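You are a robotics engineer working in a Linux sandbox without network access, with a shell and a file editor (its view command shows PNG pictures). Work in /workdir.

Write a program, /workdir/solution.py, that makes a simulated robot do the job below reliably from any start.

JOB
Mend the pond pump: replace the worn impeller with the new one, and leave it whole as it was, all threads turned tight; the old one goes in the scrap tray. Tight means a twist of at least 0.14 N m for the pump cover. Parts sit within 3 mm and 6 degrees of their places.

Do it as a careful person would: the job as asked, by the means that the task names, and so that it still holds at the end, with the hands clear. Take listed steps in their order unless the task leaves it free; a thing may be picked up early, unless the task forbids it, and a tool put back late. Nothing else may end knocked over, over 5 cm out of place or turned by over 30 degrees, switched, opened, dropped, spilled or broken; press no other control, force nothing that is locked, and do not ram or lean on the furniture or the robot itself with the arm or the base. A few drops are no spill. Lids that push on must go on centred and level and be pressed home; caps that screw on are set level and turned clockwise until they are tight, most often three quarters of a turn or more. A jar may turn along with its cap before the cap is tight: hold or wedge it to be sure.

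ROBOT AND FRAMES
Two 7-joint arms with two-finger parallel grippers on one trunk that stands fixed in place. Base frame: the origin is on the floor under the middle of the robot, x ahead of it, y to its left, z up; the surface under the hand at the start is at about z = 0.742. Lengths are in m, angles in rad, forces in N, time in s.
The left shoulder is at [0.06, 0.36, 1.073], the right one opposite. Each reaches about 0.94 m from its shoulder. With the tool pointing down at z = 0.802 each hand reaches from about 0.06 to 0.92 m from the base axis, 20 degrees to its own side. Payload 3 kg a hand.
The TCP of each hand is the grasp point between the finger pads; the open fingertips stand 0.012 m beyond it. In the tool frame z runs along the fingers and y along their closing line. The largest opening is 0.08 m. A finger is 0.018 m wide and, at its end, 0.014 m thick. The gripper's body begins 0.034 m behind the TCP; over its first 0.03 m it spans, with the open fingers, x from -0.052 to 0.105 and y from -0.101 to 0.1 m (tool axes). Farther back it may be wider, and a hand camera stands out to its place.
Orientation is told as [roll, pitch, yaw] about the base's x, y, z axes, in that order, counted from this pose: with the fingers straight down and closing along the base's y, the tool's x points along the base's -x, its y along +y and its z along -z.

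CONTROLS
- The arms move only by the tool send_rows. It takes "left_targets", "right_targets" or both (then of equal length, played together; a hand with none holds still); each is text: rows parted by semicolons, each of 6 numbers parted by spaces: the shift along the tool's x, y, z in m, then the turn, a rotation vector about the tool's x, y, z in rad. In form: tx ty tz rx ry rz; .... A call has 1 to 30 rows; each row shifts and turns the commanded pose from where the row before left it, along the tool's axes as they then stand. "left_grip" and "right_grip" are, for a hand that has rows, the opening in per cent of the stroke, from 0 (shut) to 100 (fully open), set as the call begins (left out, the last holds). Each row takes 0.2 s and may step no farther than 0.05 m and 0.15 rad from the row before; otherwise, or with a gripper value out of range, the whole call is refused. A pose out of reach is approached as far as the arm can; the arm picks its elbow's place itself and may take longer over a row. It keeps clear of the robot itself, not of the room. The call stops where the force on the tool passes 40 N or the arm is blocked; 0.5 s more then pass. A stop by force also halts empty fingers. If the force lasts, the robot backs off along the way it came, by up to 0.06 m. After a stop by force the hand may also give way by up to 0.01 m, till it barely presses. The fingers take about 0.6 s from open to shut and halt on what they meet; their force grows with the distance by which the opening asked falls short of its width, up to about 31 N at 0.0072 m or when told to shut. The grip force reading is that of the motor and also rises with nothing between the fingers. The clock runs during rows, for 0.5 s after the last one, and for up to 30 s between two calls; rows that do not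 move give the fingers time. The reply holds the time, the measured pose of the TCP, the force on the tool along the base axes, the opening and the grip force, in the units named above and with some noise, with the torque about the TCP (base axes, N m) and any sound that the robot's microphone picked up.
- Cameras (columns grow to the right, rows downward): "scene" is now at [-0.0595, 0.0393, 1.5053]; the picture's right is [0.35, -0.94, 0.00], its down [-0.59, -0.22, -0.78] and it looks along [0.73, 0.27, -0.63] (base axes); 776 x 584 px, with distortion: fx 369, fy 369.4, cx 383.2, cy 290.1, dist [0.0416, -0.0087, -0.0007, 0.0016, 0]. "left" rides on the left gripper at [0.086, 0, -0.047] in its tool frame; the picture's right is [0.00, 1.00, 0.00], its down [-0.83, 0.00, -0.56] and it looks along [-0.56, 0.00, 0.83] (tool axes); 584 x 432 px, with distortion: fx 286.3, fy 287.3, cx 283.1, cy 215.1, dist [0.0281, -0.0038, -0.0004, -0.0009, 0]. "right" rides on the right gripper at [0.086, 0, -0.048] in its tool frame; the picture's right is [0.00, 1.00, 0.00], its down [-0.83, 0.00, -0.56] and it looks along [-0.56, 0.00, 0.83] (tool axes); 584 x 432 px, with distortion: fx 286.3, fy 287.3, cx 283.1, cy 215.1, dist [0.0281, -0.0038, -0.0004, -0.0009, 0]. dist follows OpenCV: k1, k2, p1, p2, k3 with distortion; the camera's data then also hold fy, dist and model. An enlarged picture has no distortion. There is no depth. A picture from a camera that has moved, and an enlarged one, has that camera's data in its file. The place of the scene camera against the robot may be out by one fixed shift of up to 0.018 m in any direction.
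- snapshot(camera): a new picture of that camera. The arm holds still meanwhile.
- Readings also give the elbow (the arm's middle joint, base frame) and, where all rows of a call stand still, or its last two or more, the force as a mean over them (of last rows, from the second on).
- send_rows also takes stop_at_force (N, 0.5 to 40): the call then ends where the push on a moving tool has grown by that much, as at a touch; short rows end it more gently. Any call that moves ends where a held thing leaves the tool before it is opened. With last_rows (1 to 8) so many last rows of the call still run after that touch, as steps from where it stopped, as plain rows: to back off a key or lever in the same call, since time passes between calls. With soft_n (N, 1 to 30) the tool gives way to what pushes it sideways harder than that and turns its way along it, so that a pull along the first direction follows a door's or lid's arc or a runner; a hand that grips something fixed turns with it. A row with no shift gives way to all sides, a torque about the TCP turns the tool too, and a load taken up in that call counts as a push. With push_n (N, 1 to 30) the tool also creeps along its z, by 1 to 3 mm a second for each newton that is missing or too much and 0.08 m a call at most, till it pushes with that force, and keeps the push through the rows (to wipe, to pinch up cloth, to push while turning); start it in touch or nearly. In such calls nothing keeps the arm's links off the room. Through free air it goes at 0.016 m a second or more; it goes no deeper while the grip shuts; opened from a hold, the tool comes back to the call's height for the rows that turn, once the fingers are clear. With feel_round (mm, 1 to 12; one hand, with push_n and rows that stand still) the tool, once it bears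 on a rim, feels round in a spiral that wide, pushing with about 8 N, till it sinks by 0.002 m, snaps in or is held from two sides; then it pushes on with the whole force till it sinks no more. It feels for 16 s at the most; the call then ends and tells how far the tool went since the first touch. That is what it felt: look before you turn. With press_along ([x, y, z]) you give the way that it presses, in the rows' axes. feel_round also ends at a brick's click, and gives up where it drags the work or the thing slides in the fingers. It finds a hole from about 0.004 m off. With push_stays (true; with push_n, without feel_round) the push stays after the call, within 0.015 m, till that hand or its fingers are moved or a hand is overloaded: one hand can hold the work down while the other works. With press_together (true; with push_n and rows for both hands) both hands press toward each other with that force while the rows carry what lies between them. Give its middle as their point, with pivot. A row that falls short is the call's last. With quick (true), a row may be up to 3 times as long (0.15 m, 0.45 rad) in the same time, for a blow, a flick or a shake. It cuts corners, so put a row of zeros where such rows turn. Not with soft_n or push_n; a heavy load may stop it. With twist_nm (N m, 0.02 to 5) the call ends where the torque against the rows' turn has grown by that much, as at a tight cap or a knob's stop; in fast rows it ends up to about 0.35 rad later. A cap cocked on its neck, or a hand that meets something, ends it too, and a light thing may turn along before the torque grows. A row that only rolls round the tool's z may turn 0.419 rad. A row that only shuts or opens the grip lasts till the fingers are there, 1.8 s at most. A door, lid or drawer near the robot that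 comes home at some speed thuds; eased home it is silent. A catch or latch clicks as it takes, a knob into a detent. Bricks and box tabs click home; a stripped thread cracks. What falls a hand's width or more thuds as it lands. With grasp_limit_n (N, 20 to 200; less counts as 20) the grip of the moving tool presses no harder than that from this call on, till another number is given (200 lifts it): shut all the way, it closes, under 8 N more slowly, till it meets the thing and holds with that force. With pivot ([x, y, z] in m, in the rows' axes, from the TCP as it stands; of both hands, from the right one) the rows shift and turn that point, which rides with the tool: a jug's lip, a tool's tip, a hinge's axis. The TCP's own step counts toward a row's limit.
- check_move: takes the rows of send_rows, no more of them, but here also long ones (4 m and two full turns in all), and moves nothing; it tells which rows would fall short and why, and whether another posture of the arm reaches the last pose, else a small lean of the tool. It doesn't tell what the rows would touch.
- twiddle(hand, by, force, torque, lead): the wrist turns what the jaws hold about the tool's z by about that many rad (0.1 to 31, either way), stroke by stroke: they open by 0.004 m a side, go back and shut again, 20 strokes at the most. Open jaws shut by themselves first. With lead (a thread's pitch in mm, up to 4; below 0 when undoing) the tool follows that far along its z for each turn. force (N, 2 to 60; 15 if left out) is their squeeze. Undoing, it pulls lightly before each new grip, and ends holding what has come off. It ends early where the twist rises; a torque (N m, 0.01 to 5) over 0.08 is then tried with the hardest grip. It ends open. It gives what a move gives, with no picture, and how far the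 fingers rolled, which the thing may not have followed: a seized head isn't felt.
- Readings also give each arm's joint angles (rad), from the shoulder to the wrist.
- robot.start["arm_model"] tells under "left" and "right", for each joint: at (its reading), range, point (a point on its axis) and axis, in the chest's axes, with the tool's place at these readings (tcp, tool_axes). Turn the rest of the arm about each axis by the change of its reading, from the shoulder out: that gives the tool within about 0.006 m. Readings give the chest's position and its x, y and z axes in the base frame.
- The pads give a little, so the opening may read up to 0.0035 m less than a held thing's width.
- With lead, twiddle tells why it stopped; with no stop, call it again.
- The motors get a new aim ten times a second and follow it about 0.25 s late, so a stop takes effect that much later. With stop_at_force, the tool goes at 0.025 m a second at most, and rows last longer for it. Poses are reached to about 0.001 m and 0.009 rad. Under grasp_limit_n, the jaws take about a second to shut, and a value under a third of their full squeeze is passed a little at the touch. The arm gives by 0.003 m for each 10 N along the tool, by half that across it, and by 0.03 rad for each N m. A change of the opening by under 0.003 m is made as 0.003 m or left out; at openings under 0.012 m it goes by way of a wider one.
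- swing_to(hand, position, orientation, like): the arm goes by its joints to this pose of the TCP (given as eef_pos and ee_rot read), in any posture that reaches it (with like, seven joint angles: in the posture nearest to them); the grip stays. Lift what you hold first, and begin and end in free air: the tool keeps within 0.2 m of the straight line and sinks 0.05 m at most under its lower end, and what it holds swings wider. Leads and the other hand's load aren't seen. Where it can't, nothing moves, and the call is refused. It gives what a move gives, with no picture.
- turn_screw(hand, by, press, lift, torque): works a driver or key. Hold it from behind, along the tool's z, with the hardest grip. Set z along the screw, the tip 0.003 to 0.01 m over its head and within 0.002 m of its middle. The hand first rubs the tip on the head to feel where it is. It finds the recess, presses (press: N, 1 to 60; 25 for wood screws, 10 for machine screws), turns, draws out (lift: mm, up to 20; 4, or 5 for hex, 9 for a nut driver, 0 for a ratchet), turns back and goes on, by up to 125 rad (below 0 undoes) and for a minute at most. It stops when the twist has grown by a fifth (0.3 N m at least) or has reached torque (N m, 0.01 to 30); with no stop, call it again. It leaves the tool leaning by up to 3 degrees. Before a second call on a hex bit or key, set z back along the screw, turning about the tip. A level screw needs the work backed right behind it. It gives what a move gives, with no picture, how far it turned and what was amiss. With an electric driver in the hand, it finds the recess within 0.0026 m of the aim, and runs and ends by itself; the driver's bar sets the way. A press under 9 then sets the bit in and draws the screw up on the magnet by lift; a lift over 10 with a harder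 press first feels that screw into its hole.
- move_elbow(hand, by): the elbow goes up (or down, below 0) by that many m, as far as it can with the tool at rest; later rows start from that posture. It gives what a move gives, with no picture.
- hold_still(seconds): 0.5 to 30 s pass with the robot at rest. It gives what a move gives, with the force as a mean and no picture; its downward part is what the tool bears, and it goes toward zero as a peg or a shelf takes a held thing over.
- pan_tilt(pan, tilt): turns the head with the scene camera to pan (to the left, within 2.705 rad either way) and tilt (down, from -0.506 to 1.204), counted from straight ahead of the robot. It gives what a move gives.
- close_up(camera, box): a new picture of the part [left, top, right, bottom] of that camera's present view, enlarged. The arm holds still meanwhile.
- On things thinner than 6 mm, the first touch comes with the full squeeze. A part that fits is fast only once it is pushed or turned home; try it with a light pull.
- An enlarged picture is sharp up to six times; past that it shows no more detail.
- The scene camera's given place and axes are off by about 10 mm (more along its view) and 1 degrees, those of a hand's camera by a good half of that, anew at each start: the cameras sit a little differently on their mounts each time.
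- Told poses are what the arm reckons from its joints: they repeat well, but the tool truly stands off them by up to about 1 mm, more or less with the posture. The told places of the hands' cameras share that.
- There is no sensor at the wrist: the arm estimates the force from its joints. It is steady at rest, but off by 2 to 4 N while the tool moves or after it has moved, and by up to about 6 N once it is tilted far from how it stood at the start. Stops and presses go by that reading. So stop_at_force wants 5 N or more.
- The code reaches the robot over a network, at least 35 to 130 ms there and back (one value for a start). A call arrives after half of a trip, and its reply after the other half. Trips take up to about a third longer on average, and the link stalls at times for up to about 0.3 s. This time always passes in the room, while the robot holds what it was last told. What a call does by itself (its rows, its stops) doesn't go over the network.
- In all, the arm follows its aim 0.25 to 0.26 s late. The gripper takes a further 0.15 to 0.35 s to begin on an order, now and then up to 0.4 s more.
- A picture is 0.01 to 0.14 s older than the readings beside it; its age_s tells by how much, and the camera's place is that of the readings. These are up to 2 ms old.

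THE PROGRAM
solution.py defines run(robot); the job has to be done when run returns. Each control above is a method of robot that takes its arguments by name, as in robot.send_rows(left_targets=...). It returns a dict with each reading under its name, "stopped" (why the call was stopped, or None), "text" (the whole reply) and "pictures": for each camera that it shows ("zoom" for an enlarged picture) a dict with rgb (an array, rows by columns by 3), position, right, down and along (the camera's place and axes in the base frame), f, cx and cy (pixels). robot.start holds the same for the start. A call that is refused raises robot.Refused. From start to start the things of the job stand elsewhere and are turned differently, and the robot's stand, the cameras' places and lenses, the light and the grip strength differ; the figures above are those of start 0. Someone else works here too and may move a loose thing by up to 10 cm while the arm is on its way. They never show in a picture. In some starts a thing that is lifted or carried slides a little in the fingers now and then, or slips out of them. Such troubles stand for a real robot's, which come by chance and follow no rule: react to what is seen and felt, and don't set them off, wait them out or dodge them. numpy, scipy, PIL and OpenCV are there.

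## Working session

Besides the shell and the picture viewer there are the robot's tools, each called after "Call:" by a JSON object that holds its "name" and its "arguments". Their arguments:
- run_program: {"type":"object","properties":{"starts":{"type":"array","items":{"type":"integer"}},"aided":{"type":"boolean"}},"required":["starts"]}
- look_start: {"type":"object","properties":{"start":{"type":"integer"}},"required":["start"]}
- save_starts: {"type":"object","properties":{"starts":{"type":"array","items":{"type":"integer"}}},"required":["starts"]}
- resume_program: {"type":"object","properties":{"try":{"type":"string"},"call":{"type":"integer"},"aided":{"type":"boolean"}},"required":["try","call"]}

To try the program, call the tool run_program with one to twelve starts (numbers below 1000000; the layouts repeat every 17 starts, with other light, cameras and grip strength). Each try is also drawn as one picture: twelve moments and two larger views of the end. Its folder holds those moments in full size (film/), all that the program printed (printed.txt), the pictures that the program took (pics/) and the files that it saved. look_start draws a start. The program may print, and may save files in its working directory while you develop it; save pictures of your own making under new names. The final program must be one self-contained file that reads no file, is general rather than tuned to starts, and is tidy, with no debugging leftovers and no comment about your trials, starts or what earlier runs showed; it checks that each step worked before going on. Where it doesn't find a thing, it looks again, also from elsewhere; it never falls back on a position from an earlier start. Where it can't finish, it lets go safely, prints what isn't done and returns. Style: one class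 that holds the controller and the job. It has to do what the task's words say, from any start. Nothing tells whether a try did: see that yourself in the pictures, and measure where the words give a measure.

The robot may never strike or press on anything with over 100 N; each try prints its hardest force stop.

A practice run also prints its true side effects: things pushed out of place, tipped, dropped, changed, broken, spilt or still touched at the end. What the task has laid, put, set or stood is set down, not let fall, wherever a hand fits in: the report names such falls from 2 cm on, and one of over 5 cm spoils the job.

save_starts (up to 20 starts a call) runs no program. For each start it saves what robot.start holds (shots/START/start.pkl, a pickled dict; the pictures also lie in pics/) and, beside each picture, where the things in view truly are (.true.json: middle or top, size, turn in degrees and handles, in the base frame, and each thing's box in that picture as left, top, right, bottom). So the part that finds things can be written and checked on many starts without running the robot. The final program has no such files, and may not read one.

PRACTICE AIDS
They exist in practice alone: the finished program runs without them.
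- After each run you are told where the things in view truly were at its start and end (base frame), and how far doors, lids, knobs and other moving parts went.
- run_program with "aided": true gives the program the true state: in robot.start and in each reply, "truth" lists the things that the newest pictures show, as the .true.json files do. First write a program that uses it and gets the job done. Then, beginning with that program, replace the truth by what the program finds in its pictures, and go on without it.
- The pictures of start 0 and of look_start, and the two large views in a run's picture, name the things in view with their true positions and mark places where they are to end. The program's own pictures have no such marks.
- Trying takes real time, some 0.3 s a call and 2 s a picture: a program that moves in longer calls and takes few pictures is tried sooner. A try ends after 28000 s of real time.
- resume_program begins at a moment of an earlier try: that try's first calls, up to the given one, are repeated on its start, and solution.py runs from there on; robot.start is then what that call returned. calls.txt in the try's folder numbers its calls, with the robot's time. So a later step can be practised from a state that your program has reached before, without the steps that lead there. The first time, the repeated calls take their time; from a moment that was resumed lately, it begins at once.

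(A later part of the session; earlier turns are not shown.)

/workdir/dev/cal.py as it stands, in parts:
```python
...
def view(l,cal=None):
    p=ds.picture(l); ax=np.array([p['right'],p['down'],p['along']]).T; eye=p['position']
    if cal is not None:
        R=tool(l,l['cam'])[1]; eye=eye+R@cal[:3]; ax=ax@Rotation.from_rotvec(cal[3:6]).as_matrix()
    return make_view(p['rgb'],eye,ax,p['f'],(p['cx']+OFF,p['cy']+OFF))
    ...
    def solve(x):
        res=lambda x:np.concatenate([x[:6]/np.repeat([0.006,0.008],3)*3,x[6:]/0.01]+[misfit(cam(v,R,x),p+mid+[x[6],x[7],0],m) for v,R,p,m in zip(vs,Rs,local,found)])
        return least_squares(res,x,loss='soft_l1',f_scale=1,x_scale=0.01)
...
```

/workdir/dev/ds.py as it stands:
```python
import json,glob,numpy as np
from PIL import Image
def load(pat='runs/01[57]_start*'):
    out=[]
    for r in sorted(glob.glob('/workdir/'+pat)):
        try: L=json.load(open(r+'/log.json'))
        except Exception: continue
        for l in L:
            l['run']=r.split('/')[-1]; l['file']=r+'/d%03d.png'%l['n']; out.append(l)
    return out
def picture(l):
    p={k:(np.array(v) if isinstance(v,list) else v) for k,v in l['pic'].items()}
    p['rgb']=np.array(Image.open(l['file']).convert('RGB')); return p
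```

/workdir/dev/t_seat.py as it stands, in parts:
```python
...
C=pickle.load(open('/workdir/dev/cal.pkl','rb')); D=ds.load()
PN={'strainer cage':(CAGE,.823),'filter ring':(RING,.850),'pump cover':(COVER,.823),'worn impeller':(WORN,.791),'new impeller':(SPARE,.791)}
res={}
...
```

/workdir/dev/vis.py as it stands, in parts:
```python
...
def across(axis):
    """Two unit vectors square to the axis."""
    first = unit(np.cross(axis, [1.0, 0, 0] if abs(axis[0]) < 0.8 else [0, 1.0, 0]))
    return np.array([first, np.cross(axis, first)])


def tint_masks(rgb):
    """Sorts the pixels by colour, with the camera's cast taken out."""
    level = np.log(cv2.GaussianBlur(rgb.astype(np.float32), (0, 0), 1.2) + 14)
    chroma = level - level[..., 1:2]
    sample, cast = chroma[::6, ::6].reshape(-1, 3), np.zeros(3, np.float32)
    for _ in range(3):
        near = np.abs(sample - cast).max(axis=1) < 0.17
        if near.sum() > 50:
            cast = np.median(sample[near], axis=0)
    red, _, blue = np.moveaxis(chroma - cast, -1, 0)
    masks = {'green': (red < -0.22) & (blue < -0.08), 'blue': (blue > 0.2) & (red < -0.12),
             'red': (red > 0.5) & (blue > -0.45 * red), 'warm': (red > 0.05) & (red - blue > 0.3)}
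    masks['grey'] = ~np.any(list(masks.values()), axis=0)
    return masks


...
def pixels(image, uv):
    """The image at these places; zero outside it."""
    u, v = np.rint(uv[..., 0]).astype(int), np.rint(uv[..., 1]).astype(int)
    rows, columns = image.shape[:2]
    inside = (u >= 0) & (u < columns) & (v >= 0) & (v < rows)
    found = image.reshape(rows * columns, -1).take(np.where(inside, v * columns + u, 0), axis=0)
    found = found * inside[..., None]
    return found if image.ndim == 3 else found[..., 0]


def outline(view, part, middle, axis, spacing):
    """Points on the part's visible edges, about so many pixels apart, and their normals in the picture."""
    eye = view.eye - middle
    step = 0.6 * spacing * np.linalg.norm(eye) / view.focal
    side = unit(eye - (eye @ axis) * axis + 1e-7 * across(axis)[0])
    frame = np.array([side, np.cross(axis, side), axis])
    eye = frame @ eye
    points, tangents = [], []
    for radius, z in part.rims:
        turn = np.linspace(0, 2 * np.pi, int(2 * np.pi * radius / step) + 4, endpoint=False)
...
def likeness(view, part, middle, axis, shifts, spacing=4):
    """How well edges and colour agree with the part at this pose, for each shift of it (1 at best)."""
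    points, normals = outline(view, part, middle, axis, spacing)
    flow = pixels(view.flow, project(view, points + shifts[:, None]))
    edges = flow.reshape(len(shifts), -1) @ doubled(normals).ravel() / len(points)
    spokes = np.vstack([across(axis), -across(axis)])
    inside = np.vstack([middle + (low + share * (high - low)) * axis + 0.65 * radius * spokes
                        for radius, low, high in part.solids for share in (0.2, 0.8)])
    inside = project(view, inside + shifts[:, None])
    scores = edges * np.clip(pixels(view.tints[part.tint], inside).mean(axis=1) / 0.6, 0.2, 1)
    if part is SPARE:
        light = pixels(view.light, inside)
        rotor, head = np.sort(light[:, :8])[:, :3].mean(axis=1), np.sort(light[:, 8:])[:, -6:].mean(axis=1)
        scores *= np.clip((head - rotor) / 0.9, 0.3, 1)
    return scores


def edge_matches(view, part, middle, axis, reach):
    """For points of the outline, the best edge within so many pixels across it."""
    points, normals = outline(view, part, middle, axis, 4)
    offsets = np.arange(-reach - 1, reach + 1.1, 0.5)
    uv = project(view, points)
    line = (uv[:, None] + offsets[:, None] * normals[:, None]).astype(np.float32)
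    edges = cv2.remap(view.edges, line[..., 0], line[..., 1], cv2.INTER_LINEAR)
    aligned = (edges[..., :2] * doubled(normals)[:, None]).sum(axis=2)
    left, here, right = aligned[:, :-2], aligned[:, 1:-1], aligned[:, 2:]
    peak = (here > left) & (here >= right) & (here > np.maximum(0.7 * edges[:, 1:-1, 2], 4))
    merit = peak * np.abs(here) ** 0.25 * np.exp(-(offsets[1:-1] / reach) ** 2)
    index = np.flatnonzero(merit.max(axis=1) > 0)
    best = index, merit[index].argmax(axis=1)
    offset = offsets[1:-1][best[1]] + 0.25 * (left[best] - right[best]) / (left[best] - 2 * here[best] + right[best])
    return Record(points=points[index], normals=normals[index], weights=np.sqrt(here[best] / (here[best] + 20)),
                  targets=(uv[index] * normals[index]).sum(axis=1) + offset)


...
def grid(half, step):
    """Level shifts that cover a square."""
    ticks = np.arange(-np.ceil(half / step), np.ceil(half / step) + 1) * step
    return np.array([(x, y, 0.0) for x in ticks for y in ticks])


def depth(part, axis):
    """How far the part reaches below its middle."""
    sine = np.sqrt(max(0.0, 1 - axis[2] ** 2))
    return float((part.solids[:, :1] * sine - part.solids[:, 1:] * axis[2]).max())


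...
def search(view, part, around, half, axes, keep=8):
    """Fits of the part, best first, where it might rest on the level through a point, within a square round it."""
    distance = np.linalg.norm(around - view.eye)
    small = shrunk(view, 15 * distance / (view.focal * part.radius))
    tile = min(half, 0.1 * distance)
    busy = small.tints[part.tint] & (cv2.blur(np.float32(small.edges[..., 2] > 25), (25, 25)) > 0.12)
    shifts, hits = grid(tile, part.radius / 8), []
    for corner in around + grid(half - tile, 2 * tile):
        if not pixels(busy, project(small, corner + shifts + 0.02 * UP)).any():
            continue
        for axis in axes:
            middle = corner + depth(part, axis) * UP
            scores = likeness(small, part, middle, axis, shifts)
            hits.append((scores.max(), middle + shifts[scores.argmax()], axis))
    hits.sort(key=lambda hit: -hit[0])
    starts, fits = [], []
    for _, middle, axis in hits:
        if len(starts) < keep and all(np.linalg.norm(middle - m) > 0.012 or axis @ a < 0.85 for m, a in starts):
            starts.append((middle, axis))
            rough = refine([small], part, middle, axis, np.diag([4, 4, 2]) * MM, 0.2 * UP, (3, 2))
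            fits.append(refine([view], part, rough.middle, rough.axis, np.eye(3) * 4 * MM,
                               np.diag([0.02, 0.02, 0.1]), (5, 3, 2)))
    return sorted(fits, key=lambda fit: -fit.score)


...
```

```bash
mkdir -p /workdir/dev && cd /workdir/dev && cat > part1.py <<'E'
"""Mends the pond pump: strips it, scraps the worn impeller, fits the new one and builds the pump up again.

A hand's pose is [x, y, z, yaw, pitch]; its fingers always close along a level line.
A part's pose is its middle and its axis, which points from its foot to its top.
"""
import re
from types import SimpleNamespace as Record

import cv2
import numpy as np
from scipy.optimize import least_squares
from scipy.spatial.transform import Rotation

MM = 0.001
UP = np.array([0.0, 0.0, 1.0])
RISE = np.array([0.0, 0.0, 1.0, 0.0, 0.0])
STILL = np.zeros(6)
STROKE = 0.08
FINGERTIP = 0.012
PALM = 0.034
CELL = 0.004
GROUND = np.dstack([*np.meshgrid(np.arange(0, 1.3, CELL), np.arange(-0.9, 0.9, CELL)), np.zeros((450, 325))])


def part_model(name, tint, solids, rims, grips, rests, seat, topples, squeeze, slack=2, soft=False):
    """A turned part, in mm and degrees.

    Solids are (radius, foot, top); rims and grips are (radius, height). It can rest at the tilts given, and
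    rights itself from any tilt under `topples`. On the pump its foot is `seat` over the table, give or take `slack`.
    """
    solids = np.array(solids) * MM
    height = solids[:, 2].max()
    return Record(name=name, tint=tint, height=height, radius=solids[:, 0].max(),
                  solids=solids - [0, height / 2, height / 2], rims=np.array(rims) * MM - [0, height / 2],
                  grips=np.array(grips) * MM - [0, height / 2], rests=np.radians(rests), seat=seat * MM,
                  topples=np.radians(topples), squeeze=squeeze, slack=slack * MM, soft=soft)


CAGE = part_model('strainer cage', 'green', solids=[(28, 0, 56)], rims=[(28, 0.7), (28, 55.3)],
                  grips=[(28, 30), (28, 22)], rests=(0, 90), seat=81, topples=25, squeeze=200, slack=0.8)
RING = part_model('filter ring', 'blue', solids=[(23.2, 0, 24)], rims=[(23.2, 1.2), (23.2, 23.1), (9.7, 0), (9.7, 24)],
                  grips=[(23.2, 12)], rests=(0, 90), seat=108, topples=40, squeeze=20, soft=True)
COVER = part_model('pump cover', 'grey', solids=[(23.9, 0, 27), (9, 27, 47)],
                   rims=[(23.8, 0.7), (20, 0), (23.8, 26.7), (9, 27), (9, 46.4), (6, 47)],
                   grips=[(23.5, 14), (9, 37)], rests=(0, 90, 127, 180), seat=81, topples=32, squeeze=200, slack=1.5)
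IMPELLER = dict(solids=[(9.4, 0, 39), (15.5, 39, 40.7), (12, 40.7, 51.5), (15.5, 51.5, 53)],
                rims=[(9.2, 1.2), (15.5, 39), (15.5, 53), (8.4, 53)],
                grips=[(15.5, 46), (9.4, 20)], rests=(0, 81, 180), seat=49, topples=8, squeeze=20)
WORN = part_model('worn impeller', 'warm', **IMPELLER)
SPARE = part_model('new impeller', 'grey', **IMPELLER)
PUMP_HEIGHT = CAGE.seat + CAGE.height
PUMP_BLOCKS = np.array([(-70, 130, -80, 80, 16), (-35, 110, -80, 80, 30), (0, 75, -15, 15, 78),
                        (-32, 32, -32, 32, 81), (-18, 18, -18, 18, 94)]) * MM


# Geometry

def unit(vector):
    return vector / (np.linalg.norm(vector, axis=-1, keepdims=True) + 1e-12)


def across(axis):
    """Two unit vectors square to the axis."""
    first = unit(np.cross(axis, [1.0, 0, 0] if abs(axis[0]) < 0.8 else [0, 1.0, 0]))
    return np.array([first, np.cross(axis, first)])


def direction(heading, tilt):
    return np.array([np.cos(heading) * np.sin(tilt), np.sin(heading) * np.sin(tilt), np.cos(tilt)])


def tilt_of(axis):
    return float(np.arccos(np.clip(axis[2], -1, 1)))


def apart(first, second):
    """The level distance between two points."""
    return np.hypot(first[..., 0] - second[..., 0], first[..., 1] - second[..., 1])


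def nearest_turn(angle, to):
    return to + (angle - to + np.pi) % (2 * np.pi) - np.pi


def grid(half, step):
    """Level shifts that cover a square."""
    ticks = np.arange(-np.ceil(half / step), np.ceil(half / step) + 1) * step
    return np.array([(x, y, 0.0) for x in ticks for y in ticks])


def attitude(yaw, pitch):
    """The tool's axes, as columns."""
    cy, sy, cp, sp = np.cos(yaw), np.sin(yaw), np.cos(pitch), np.sin(pitch)
    return np.array([[-cy * cp, -sy, -cy * sp], [-sy * cp, cy, -sy * sp], [sp, 0, -cp]])


def subdivided(path, step, turn):
    """The poses after the first of a path, no farther apart than these steps."""
    poses = []
    for start, end in zip(path, path[1:]):
        count = max(np.linalg.norm(end[:3] - start[:3]) / step, np.linalg.norm(end[3:] - start[3:]) / turn)
        poses.extend(np.linspace(start, end, int(count) + 2)[1:])
    return poses


def depth(part, axis):
    """How far the part reaches below its middle."""
    return float((part.solids[:, :1] * np.sin(tilt_of(axis)) - part.solids[:, 1:] * axis[2]).max())


def resting_axes(tilts):
    return [direction(heading, tilt) for tilt in tilts
            for heading in np.linspace(0, 2 * np.pi, max(1, round(20 * np.sin(tilt))), endpoint=False)]


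def hand_points(opening):
    """Points on the fingers, the gripper's body, its camera and the wrist, in the tool's frame."""
    fingers = [(x, side * (opening / 2 + y), z) for x in (-0.009, 0, 0.009) for side in (-1, 1)
               for y, z in ((0, FINGERTIP), (0.007, FINGERTIP), (0.014, FINGERTIP), (0.02, -0.01))]
    body = [(x, y) for x in (-0.035, 0, 0.035) for y in np.linspace(-0.1, 0.1, 11)]
    body += [(x, y) for x in (-0.052, 0.06, 0.085, 0.105) for y in (-0.025, 0, 0.025)]
    wrist = [(radius * np.cos(turn), radius * np.sin(turn), z) for radius, z in ((0.07, -0.14), (0.1, -0.22))
             for turn in np.arange(16) * np.pi / 8]
    return np.array(fingers + [(x, y, z) for x, y in body for z in (-PALM, -0.07)] + wrist)


def part_points(part, middle, axis):
    """Points on the rims of a part's solids."""
    turns = np.arange(12) * np.pi / 6
    circle = np.c_[np.cos(turns), np.sin(turns)] @ across(axis)
    return np.vstack([middle + z * axis + radius * circle for radius, *ends in part.solids for z in ends])


def setting_pitch(hold):
    """The pitch at which to set down what is held so, the tilt at which it then rests, and how far it tips to that.

    It ends upright if the hand can lean far enough without touching the table, and else on its side.
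    """
    pitches = np.radians(np.arange(-30, 62.1, 0.5))
    ups = np.c_[np.sin(pitches), np.zeros(len(pitches)), -np.cos(pitches)]
    feet = (ups @ part_points(hold.part, hold.middle, hold.axis).T).min(axis=1)
    clear = (ups @ hand_points(0).T).min(axis=1) > feet + 0.003
    tilts = np.arccos(np.clip(ups @ hold.axis, -1, 1))
    for rest in hold.part.rests[:2]:
        misses = np.abs(tilts - rest) + 0.01 * np.abs(pitches) + 9 * ~clear
        if misses.min() < hold.part.topples:
            break
    return Record(pitch=pitches[misses.argmin()], rest=rest, miss=misses.min())


def is_ready(hold):
    """Whether the part is held by its proper grip and nearly along the fingers."""
    return hold.width == 2 * hold.part.grips[0, 0] and -hold.axis[2] > np.cos(np.radians(15))


def grasp_on(part, place, yaw, pitch, width, height, backing=0.005):
    """The hand's pose for taking a part so far along its axis, and how the part then lies in the tool's frame."""
    tool = attitude(yaw, pitch)
    tcp = place.middle + height * place.axis - backing * tool[:, 2]
    return Record(part=part, pose=np.r_[tcp, yaw, pitch], width=width, opening=min(STROKE, width + 0.022),
                  middle=(place.middle - tcp) @ tool, axis=place.axis @ tool)


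def grasps_on(part, place):
    """All grasps across the part, or on its ends if it lies, that keep the hand off the part and off what bears it."""
    heading, sine = np.arctan2(place.axis[1], place.axis[0]), np.hypot(*place.axis[:2])
    yaws = heading + np.array([0, np.pi]) if sine > 0.14 else np.arange(24) * np.pi / 12
    ways = [(yaw, 2 * radius, height) for yaw in yaws for radius, height in part.grips]
    if sine > 0.95:
        ways += [(heading + side * np.pi / 2, part.height, 0) for side in (-1, 1)]
    floor = place.middle[2] - depth(part, place.axis)
    for yaw, width, height in ways:
        for pitch in np.radians([-25, -12, 0, 15, 30, 45]):
            for backing in (0.005, 0.008):
                grasp = grasp_on(part, place, yaw, pitch, width, height, backing)
                lowest = grasp.pose[2] + (hand_points(0) @ attitude(yaw, pitch)[2]).min()
                if lowest > floor + 0.003 and part_points(part, grasp.middle, grasp.axis)[:, 2].min() > 0.002 - PALM:
                    yield grasp
                    break


# Pictures

def tint_masks(rgb):
    """Sorts the pixels by colour, with the camera's cast taken out."""
    level = np.log(cv2.GaussianBlur(rgb.astype(np.float32), (0, 0), 1.2) + 14)
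    chroma = level - level[..., 1:2]
    sample, cast = chroma[::6, ::6].reshape(-1, 3), np.zeros(3, np.float32)
    for _ in range(3):
        near = np.abs(sample - cast).max(axis=1) < 0.17
        if near.sum() > 50:
            cast = np.median(sample[near], axis=0)
    red, _, blue = np.moveaxis(chroma - cast, -1, 0)
    masks = {'green': (red < -0.22) & (blue < -0.08), 'blue': (blue > 0.2) & (red < -0.12),
             'red': (red > 0.5) & (blue > -0.45 * red), 'warm': (red > 0.05) & (red - blue > 0.3)}
    masks['grey'] = ~np.any(list(masks.values()), axis=0)
    masks['wood'] = masks['warm'] & ~masks['red']
    return masks


def lens_of(picture):
    return Record(eye=np.array(picture['position']), focal=picture['f'],
                  axes=np.array([picture['right'], picture['down'], picture['along']]).T,
                  centre=np.array([picture['cx'], picture['cy']]), rgb=picture['rgb'])


def altered(record, **changes):
    return Record(**{**vars(record), **changes})


def remounted(lens, tool, error):
    """The camera as it truly sits: shifted in the tool's frame and turned in its own."""
    return altered(lens, eye=lens.eye + tool @ error[:3], axes=lens.axes @ Rotation.from_rotvec(error[3:6]).as_matrix())


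def make_view(lens):
    """Adds the colour masks, the brightness and the field of edges to a picture."""
    smooth = cv2.GaussianBlur(lens.rgb.astype(np.float32), (0, 0), 0.9)
    gx, gy = (cv2.Sobel(smooth, -1, *order) / 8 for order in ((1, 0), (0, 1)))
    power = (gx * gx + gy * gy).mean(axis=2)
    lit = smooth.max(axis=2) < 245
    grain = max(0.3, float(np.percentile(power[lit], 35))) if lit.any() else 1.0
    edges = np.dstack([(gx * gx - gy * gy).mean(axis=2), (2 * gx * gy).mean(axis=2), power]) / grain
    return altered(lens, edges=edges, flow=edges[..., :2] / (edges[..., 2:] + 6), tints=tint_masks(lens.rgb),
                   light=np.log(smooth.mean(axis=2) + 14))


def shrunk(view, part, place, size):
    """The view, made so small that the radius of a part at this place is so many pixels."""
    scale = size * np.linalg.norm(place - view.eye) / (view.focal * part.radius)
    if scale > 0.9:
        return view
    return make_view(altered(view, rgb=cv2.resize(view.rgb, None, fx=scale, fy=scale, interpolation=cv2.INTER_AREA),
                             focal=view.focal * scale, centre=(view.centre + 0.5) * scale - 0.5))


def project(view, points):
    local = (points - view.eye) @ view.axes
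    return view.centre + view.focal * local[..., :2] / np.maximum(local[..., 2:], 0.01)


def pixels(image, uv):
    """The image at these places; zero outside it."""
    u, v = np.rint(uv[..., 0]).astype(int), np.rint(uv[..., 1]).astype(int)
    rows, columns = image.shape[:2]
    inside = (u >= 0) & (u < columns) & (v >= 0) & (v < rows)
    found = image.reshape(rows * columns, -1).take(np.where(inside, v * columns + u, 0), axis=0) * inside[..., None]
    return found if image.ndim == 3 else found[..., 0]


def outline(view, part, middle, axis, spacing):
    """Points on the part's visible edges, about so many pixels apart, and their normals in the picture."""
    eye = view.eye - middle
    step = 0.6 * spacing * np.linalg.norm(eye) / view.focal
    side = unit(eye - (eye @ axis) * axis + 1e-7 * across(axis)[0])
    frame = np.array([side, np.cross(axis, side), axis])
    eye = frame @ eye
    points, tangents = [], []
    for radius, z in part.rims:
        turn = np.linspace(0, 2 * np.pi, int(2 * np.pi * radius / step) + 4, endpoint=False)
        points.append(np.c_[radius * np.cos(turn), radius * np.sin(turn), np.full(len(turn), z)])
        tangents.append(np.c_[-np.sin(turn), np.cos(turn), np.zeros(len(turn))])
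    for radius, low, high in part.solids:
        if eye[0] > 1.2 * radius and high - low > 0.015:
            cosine = radius / eye[0]
            z = np.linspace(low, high, int((high - low) * eye[0] / np.linalg.norm(eye) / step) + 3)[1:-1]
            for sine in np.array([1, -1]) * np.sqrt(1 - cosine ** 2):
                points.append(np.c_[np.tile([radius * cosine, radius * sine], (len(z), 1)), z])
                tangents.append(np.tile(UP, (len(z), 1)))
    points, tangents = np.vstack(points), np.vstack(tangents)
    seen = ~hidden(part, points, eye)
    points, tangents = middle + points[seen] @ frame, tangents[seen] @ frame
    uv = project(view, points)
    even = np.unique(np.rint(uv / spacing) @ [1, 10000], return_index=True)[1]
    along = unit(project(view, points[even] + 1e-4 * tangents[even]) - uv[even])
    return points[even], along[:, ::-1] * [1, -1]


def hidden(part, points, eye):
    """Which points the part hides from the eye, all in its own frame."""
    ray = eye - points
    a, b = (ray[:, :2] ** 2).sum(axis=1) + 1e-12, (ray[:, :2] * points[:, :2]).sum(axis=1)
    blocked = np.zeros(len(points), bool)
    for radius, low, high in part.solids:
        chamfer = 0.05 * min(high - low, 0.025)
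        root = np.sqrt(np.maximum(b * b - a * ((points[:, :2] ** 2).sum(axis=1) - (radius - 0.3 * MM) ** 2), 0))
        ends = np.sort((np.array([[low + chamfer], [high - chamfer]]) - points[:, 2]) / (ray[:, 2] + 1e-12), axis=0)
        blocked |= np.maximum(np.maximum((-b - root) / a, ends[0]), 0) < np.minimum((-b + root) / a, ends[1])
    return blocked


def doubled(normals):
    return np.c_[normals[:, 0] ** 2 - normals[:, 1] ** 2, 2 * normals[:, 0] * normals[:, 1]]


def likeness(view, part, middle, axis, shifts, spacing=4):
    """How well edges and colour agree with the part at this pose, for each shift of it (1 at best)."""
    points, normals = outline(view, part, middle, axis, spacing)
    flow = pixels(view.flow, project(view, points + shifts[:, None]))
    edges = flow.reshape(len(shifts), -1) @ doubled(normals).ravel() / len(points)
    spokes = np.vstack([across(axis), -across(axis)])
    inside = np.vstack([middle + (low + share * (high - low)) * axis + 0.65 * radius * spokes
                        for radius, low, high in part.solids for share in (0.2, 0.8)])
    inside = project(view, inside + shifts[:, None])
    scores = edges * np.clip(pixels(view.tints[part.tint], inside).mean(axis=1) / 0.6, 0.2, 1)
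    if part is SPARE:
        light = pixels(view.light, inside)
        rotor, head = np.sort(light[:, :8])[:, :3].mean(axis=1), np.sort(light[:, 8:])[:, -6:].mean(axis=1)
        scores *= np.clip((head - rotor) / 0.9, 0.3, 1)
    return scores


def edge_matches(view, part, middle, axis, reach):
    """For points of the outline, the best edge within so many pixels across it."""
    points, normals = outline(view, part, middle, axis, 4)
    offsets = np.arange(-reach - 1, reach + 1.1, 0.5)
    uv = project(view, points)
    line = (uv[:, None] + offsets[:, None] * normals[:, None]).astype(np.float32)
    edges = cv2.remap(view.edges, line[..., 0], line[..., 1], cv2.INTER_LINEAR)
    aligned = (edges[..., :2] * doubled(normals)[:, None]).sum(axis=2)
    left, here, right = aligned[:, :-2], aligned[:, 1:-1], aligned[:, 2:]
    peak = (here > left) & (here >= right) & (here > np.maximum(0.7 * edges[:, 1:-1, 2], 4))
    merit = peak * np.abs(here) ** 0.25 * np.exp(-(offsets[1:-1] / reach) ** 2)
    index = np.flatnonzero(merit.max(axis=1) > 0)
    best = index, merit[index].argmax(axis=1)
    offset = offsets[1:-1][best[1]] + 0.25 * (left[best] - right[best]) / (left[best] - 2 * here[best] + right[best])
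    return Record(points=points[index], normals=normals[index], weights=np.sqrt(here[best] / (here[best] + 20)),
                  targets=(uv[index] * normals[index]).sum(axis=1) + offset)


def misfit(view, points, matches):
    return matches.weights * ((project(view, points) * matches.normals).sum(axis=1) - matches.targets)


def refine(views, part, middle, axis, shifts, turns, reaches=(6, 4, 2.5, 2)):
    """Fits the pose to the edges. It may shift along and turn about the given vectors, whose lengths are the leeway."""
    shifts, turns = np.reshape(shifts, (-1, 3)), np.reshape(turns, (-1, 3))

    def pose(change):
        return middle + change[:len(shifts)] @ shifts, Rotation.from_rotvec(change[len(shifts):] @ turns).as_matrix()

    def residuals(change, found):
        place, turn = pose(change)
        return np.concatenate([change] + [misfit(view, place + points @ turn.T, matches)
                                          for view, points, matches in found])

    best = np.zeros(len(shifts) + len(turns))
    for reach in reaches:
        place, turn = pose(best)
        matched = [(view, edge_matches(view, part, place, turn @ axis, reach)) for view in views]
        found = [(view, (matches.points - place) @ turn, matches) for view, matches in matched]
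        best = least_squares(residuals, best, args=(found,), loss='cauchy', f_scale=reach / 3, max_nfev=8).x
    place, turn = pose(best)
    score = np.mean([likeness(view, part, place, turn @ axis, np.zeros((1, 3)), 2)[0] for view in views])
    return Record(middle=place, axis=turn @ axis, score=score)


def ranked(fits):
    return sorted(fits, key=lambda fit: -fit.score)


def search(view, part, around, half, axes, keep=8):
    """Fits of the part, best first, where it might rest on the level through a point, within a square round it."""
    small = shrunk(view, part, around, 15)
    tile = min(half, 0.1 * np.linalg.norm(around - view.eye))
    busy = small.tints[part.tint] & (cv2.blur(np.float32(small.edges[..., 2] > 25), (25, 25)) > 0.12)
    shifts, hits = grid(tile, part.radius / 8), []
    for corner in around + grid(half - tile, 2 * tile):
        near = shifts[pixels(busy, project(small, corner + shifts + 0.02 * UP))] if half > tile else shifts
        for axis in axes if len(near) else []:
            middle = corner + depth(part, axis) * UP
            scores = likeness(small, part, middle, axis, near)
            hits.append(Record(middle=middle + near[scores.argmax()], axis=axis, score=scores.max()))
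    starts = []
    for hit in ranked(hits):
        if len(starts) < keep and all(apart(hit.middle, s.middle) > 0.012 or hit.axis @ s.axis < 0.85 for s in starts):
            starts.append(hit)
    rough = [refine([small], part, s.middle, s.axis, np.diag([4, 4, 2]) * MM, 0.2 * UP, (3, 2)) for s in starts]
    return ranked(refine([view], part, fit.middle, fit.axis, np.eye(3) * 4 * MM, np.diag([0.02, 0.02, 0.1]), (5, 3, 2))
                  for fit in rough)


def cage_axis(views, middle, axis):
    """The cage's axis, pointed to its closed end: the slots are in that half of its wall."""
    lead = 0.0
    for view in views:
        side = unit(np.cross(np.cross(axis, view.eye - middle), axis))
        turns = np.linspace(-0.8, 0.8, 40)
        wall = middle + CAGE.radius * np.c_[np.cos(turns), np.sin(turns)] @ [side, np.cross(axis, side)]
        for sign in (1, -1):
            band = wall + sign * np.linspace(0.007, 0.020, 12)[:, None, None] * axis
            lead += sign * np.log1p(pixels(view.edges[..., 2], project(view, band))).mean()
    return axis if lead > 0 else -axis


def fit_between_fingers(view, part, tcp, tool, middle, axis, squash):
    """Where a part lies between the jaws, given where it should lie: it may have slid and swung."""
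    x, y, z = tool.T
    stretch = np.eye(3) + (squash - 1) * np.outer(y, y)
    sharp, small = (altered(v, eye=tcp + np.linalg.solve(stretch, v.eye - tcp), axes=stretch @ v.axes)
                    for v in (view, shrunk(view, part, middle, 30)))
    shifts = np.array([a * x + b * z for a in range(-12, 13) for b in range(-8, 26)]) * MM
    hits = []
    for angle in np.radians(np.arange(-30, 31, 6)):
        swung = Rotation.from_rotvec(angle * y).apply(axis)
        scores = likeness(small, part, middle, swung, shifts) - 0.2 * abs(angle) - 4 * np.linalg.norm(shifts, axis=1)
        hits.append(Record(middle=middle + shifts[scores.argmax()], axis=swung, score=scores.max()))
    fits = [refine([sharp], part, start.middle, start.axis, tool.T * [[2 * MM], [MM], [2 * MM]],
                   tool.T * [[0.01], [0.02], [0.01]], reaches)
            for start in [Record(middle=middle, axis=axis)] + ranked(hits)[:3] for reaches in ((3, 2), (6, 4, 2.5, 2))]
    return max(fits, key=lambda fit: fit.score - 0.3 * np.linalg.norm(fit.axis - axis)
               - 8 * min(0.01, np.linalg.norm(fit.middle - middle)))


def find_cage(view, middle, leeway):
    """The upright cage near this place, in a view whose camera may be out."""
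    small = shrunk(view, CAGE, middle, 20)
    shifts = np.vstack([grid(0.044, 0.002) + z * UP for z in np.linspace(-leeway, leeway, 3 + int(leeway / 0.003))])
    middle = middle + shifts[likeness(small, CAGE, middle, UP, shifts).argmax()]
    middle = refine([small], CAGE, middle, UP, np.eye(3) * 0.01, [], (3, 2)).middle
    return refine([view], CAGE, middle, UP, np.eye(3) * 0.01, np.eye(3)[:2] * 0.01)


def solve_mount(views, tools, middle):
    """The error of a hand camera's mount and the cage's place, from views of the cage at several turns of the wrist."""
    fits = [find_cage(views[0], middle, 0.02)]
    fits += [find_cage(view, fits[0].middle, 0.003) for view in views[1:]]
    linear = np.linalg.lstsq(np.vstack([np.c_[tool, -np.eye(3)[:, :2]] for tool in tools]),
                             np.concatenate([middle - fit.middle for fit in fits]), rcond=None)[0]
    best = np.r_[linear[:3], np.zeros(3), linear[3:]]
    found = [(fit.middle, edge_matches(view, CAGE, fit.middle, fit.axis, 2)) for view, fit in zip(views, fits)]

    def residuals(guess):
        place = middle + np.r_[guess[6:], 0]
        return np.concatenate([guess / np.repeat([0.002, 0.0027, 0.01], [3, 3, 2])] + [
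            misfit(remounted(view, tool, guess), matches.points - start + place, matches)
            for view, tool, (start, matches) in zip(views, tools, found)])

    for _ in range(3):
        best = least_squares(residuals, best, loss='soft_l1', x_scale=0.01).x
        place = middle + np.r_[best[6:], 0]
        true_views = [remounted(view, tool, best) for view, tool in zip(views, tools)]
        found = [(place, edge_matches(view, CAGE, place, UP, 3)) for view in true_views]
    score = min(likeness(view, CAGE, place, UP, np.zeros((1, 3)), 2)[0] for view in true_views)
    return Record(error=best[:6], middle=place, score=score)


def find_pump(view, table):
    """The cage that stands on the pump, told from the leaflet's drawings by the wooden board under it."""
    fits = search(view, CAGE, np.array([0.7, 0, table + CAGE.seat]), 0.45, [UP])
    for fit in fits:
        board = np.r_[fit.middle[:2], table + 0.015] + grid(0.06, 0.01)
        fit.score *= min(1.0, 4 * pixels(view.tints['wood'], project(view, board)).mean())
    return [fit for fit in ranked(fits) if fit.score > 0.3]


# Charts of the table, with one value for each cell of GROUND

def on_chart(chart, points):
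    return pixels(chart, (points[..., :2] - GROUND[0, 0, :2]) / CELL)


def disc(radius):
    return cv2.getStructuringElement(cv2.MORPH_ELLIPSE, (2 * round(radius / CELL) + 1,) * 2)


def morphed(mask, operation, radius):
    return cv2.morphologyEx(np.uint8(mask), operation, disc(radius)) > 0


def largest_patch(mask):
    labels = cv2.connectedComponents(np.uint8(mask), connectivity=4)[1]
    return mask & (labels == np.bincount(labels[mask], minlength=1).argmax())


def room_in(mask):
    """How far each cell is from the mask's border."""
    return cv2.distanceTransform(np.uint8(mask), cv2.DIST_L2, 5) * CELL


def footprint(view, mask, table, height):
    """The cells on which something this high may stand, if it shows as the mask does."""
    return np.all([pixels(mask, project(view, GROUND + (table + z) * UP)) for z in (0, height)], axis=0)


def chart_wood(view, table):
    """The height of wooden things."""
    low, high = (morphed(footprint(view, view.tints['wood'], table, z), cv2.MORPH_CLOSE, 0.012) for z in (0.006, 0.03))
    return morphed(low, cv2.MORPH_OPEN, CELL) * np.where(high, 0.036, 0.012)


def chart_tray(view, table, pump):
    """How far inside the red tray each cell is."""
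    near = (apart(GROUND, pump) < 0.55) & (GROUND[..., 0] < pump[0] + 0.3)
    red = largest_patch(morphed(footprint(view, view.tints['red'], table, 0.028) & near, cv2.MORPH_CLOSE, 0.012))
    tray = np.zeros(red.shape, np.uint8)
    if red.any():
        cv2.fillConvexPoly(tray, cv2.convexHull(cv2.findNonZero(np.uint8(red))), 1)
    return room_in(tray)


def chart_table(view, table, pump):
    """Where the table is bare, and where the leaflet stands behind the pump."""
    ground = project(view, GROUND + table * UP)
    contrast = cv2.morphologyEx(pixels(view.light, ground), cv2.MORPH_GRADIENT, disc(CELL))
    plain = pixels(view.tints['grey'], ground) & (contrast < 0.2)
    bare = largest_patch(morphed(plain, cv2.MORPH_ERODE, CELL) & (GROUND[..., 0] < pump[0] + 0.2))
    low = morphed(pixels(view.tints['warm'], ground), cv2.MORPH_DILATE, 0.02)
    behind = (GROUND[..., 0] > pump[0] + 0.14) & (np.abs(GROUND[..., 1] - pump[1]) < 0.45)
    return bare, morphed(morphed(~plain & ~low & behind, cv2.MORPH_CLOSE, 0.04), cv2.MORPH_OPEN, 0.04)


E
cat > t_chart.py <<'E'
import sys,pickle,time; sys.path.insert(0,'/workdir/dev')
import ds,numpy as np,cv2
from part1 import *
from PIL import Image
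np.set_printoptions(precision=3,suppress=True)
D=ds.load(); out=[]
for l in D:
    if l['tag']!='survey': continue
    v=make_view(lens_of(ds.picture(l))); P=np.array(l['known']['strainer cage']['centre']); t=time.time()
    f=find_pump(v,0.742); b=f[0]
    ray=b.middle-v.eye; m=v.eye+ray*(0.851-v.eye[2])/ray[2]
    v=altered(v,eye=v.eye+P-m); t1=time.time()-t; t=time.time()
    bare,tall=chart_table(v,0.742,P); wood=chart_wood(v,0.742); tray=chart_tray(v,0.742,P)
    T=np.array(l['known']['scrap tray']['centre']); c=GROUND[tray>0].mean(0)
    s=search(v,SPARE,np.r_[P[:2],0.742],0.45,resting_axes(SPARE.rests)); N=np.array(l['known']['new impeller']['centre'])
    print(l['run'],['%.2f'%x.score for x in f],m-P,'tray err',(c-T)[:2],'%.3f'%tray.max(),'new',['%.2f/%.0f'%(x.score,1e3*apart(x.middle,N)) for x in s[:4]],'%.1f %.1f'%(t1,time.time()-t))
    im=pixels(v.rgb,project(v,GROUND+0.742*UP)).astype(float)
    for m,col in((bare,(0,255,0)),(tall,(255,0,255)),(wood>0,(255,255,0)),(wood>0.02,(255,120,0)),(tray>0,(0,255,255))): im[m]=0.6*im[m]+0.4*np.array(col)
    out.append(np.uint8(im).transpose(1,0,2)[::-1,::-1][:290,50:400])
while len(out)%5: out.append(out[0]*0)
Image.fromarray(np.vstack([np.hstack(out[i:i+5]) for i in range(0,len(out),5)])).save('/tmp/ch.png')
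E
python t_chart.py
```

```text
015_start4 ['0.78'] [0.011 0.009 0.   ] tray err [-0.001  0.002] 0.060 new ['0.89/2', '0.53/572', '0.43/378', '0.40/9'] 0.1 7.9
015_start5 ['0.83'] [ 0.039 -0.029  0.   ] tray err [0.005 0.003] 0.061 new ['0.84/9', '0.53/57', '0.43/574', '0.40/731'] 0.1 7.2
017_start1 ['0.79', '0.51'] [ 0.007 -0.001  0.   ] tray err [-0.003  0.002] 0.058 new ['0.87/2', '0.54/10', '0.45/326', '0.41/148'] 0.1 7.6
017_start10 ['0.67', '0.54'] [-0.043 -0.005  0.   ] tray err [ 0.007 -0.008] 0.056 new ['0.76/9', '0.62/8', '0.47/247', '0.47/636'] 0.1 6.4
017_start11 ['0.82', '0.67'] [0.004 0.018 0.   ] tray err [0.003 0.005] 0.060 new ['0.90/1', '0.49/477', '0.49/4', '0.48/12'] 0.2 6.5
017_start12 ['0.75'] [-0.018 -0.005  0.   ] tray err [ 0.006 -0.   ] 0.057 new ['0.89/3', '0.48/579', '0.45/563', '0.44/420'] 0.1 7.1
017_start13 ['0.81'] [-0.016  0.003  0.   ] tray err [0.006 0.005] 0.056 new ['0.87/4', '0.47/277', '0.43/554', '0.42/7'] 0.1 7.0
017_start14 ['0.82', '0.35'] [0.004 0.024 0.   ] tray err [ 0.001 -0.002] 0.057 new ['0.87/6', '0.57/66', '0.42/550', '0.41/208'] 0.2 8.5
017_start15 ['0.75', '0.30'] [-0.025  0.021  0.   ] tray err [ 0.005 -0.003] 0.057 new ['0.86/2', '0.51/413', '0.47/654', '0.44/83'] 0.1 7.5
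017_start16 ['0.72', '0.35'] [-0.012  0.025  0.   ] tray err [ 0.008 -0.   ] 0.057 new ['0.92/4', '0.51/516', '0.46/3', '0.40/142'] 0.2 6.1
017_start6 ['0.79'] [ 0.004 -0.016  0.   ] tray err [0.004 0.002] 0.058 new ['0.86/2', '0.56/485', '0.53/14', '0.36/363'] 0.2 7.6
017_start7 ['0.86'] [-0.003  0.017  0.   ] tray err [-0.001  0.001] 0.058 new ['0.90/3', '0.52/150', '0.47/582', '0.37/171'] 0.1 6.7
017_start8 ['0.71', '0.33'] [-0.032 -0.002  0.   ] tray err [ 0.006 -0.005] 0.056 new ['0.75/10', '0.49/605', '0.41/5', '0.36/242'] 0.1 7.6
017_start9 ['0.73', '0.41'] [ 0.009 -0.002  0.   ] tray err [-0.003  0.   ] 0.057 new ['0.86/4', '0.54/643', '0.48/840', '0.46/811'] 0.1 8.1
```

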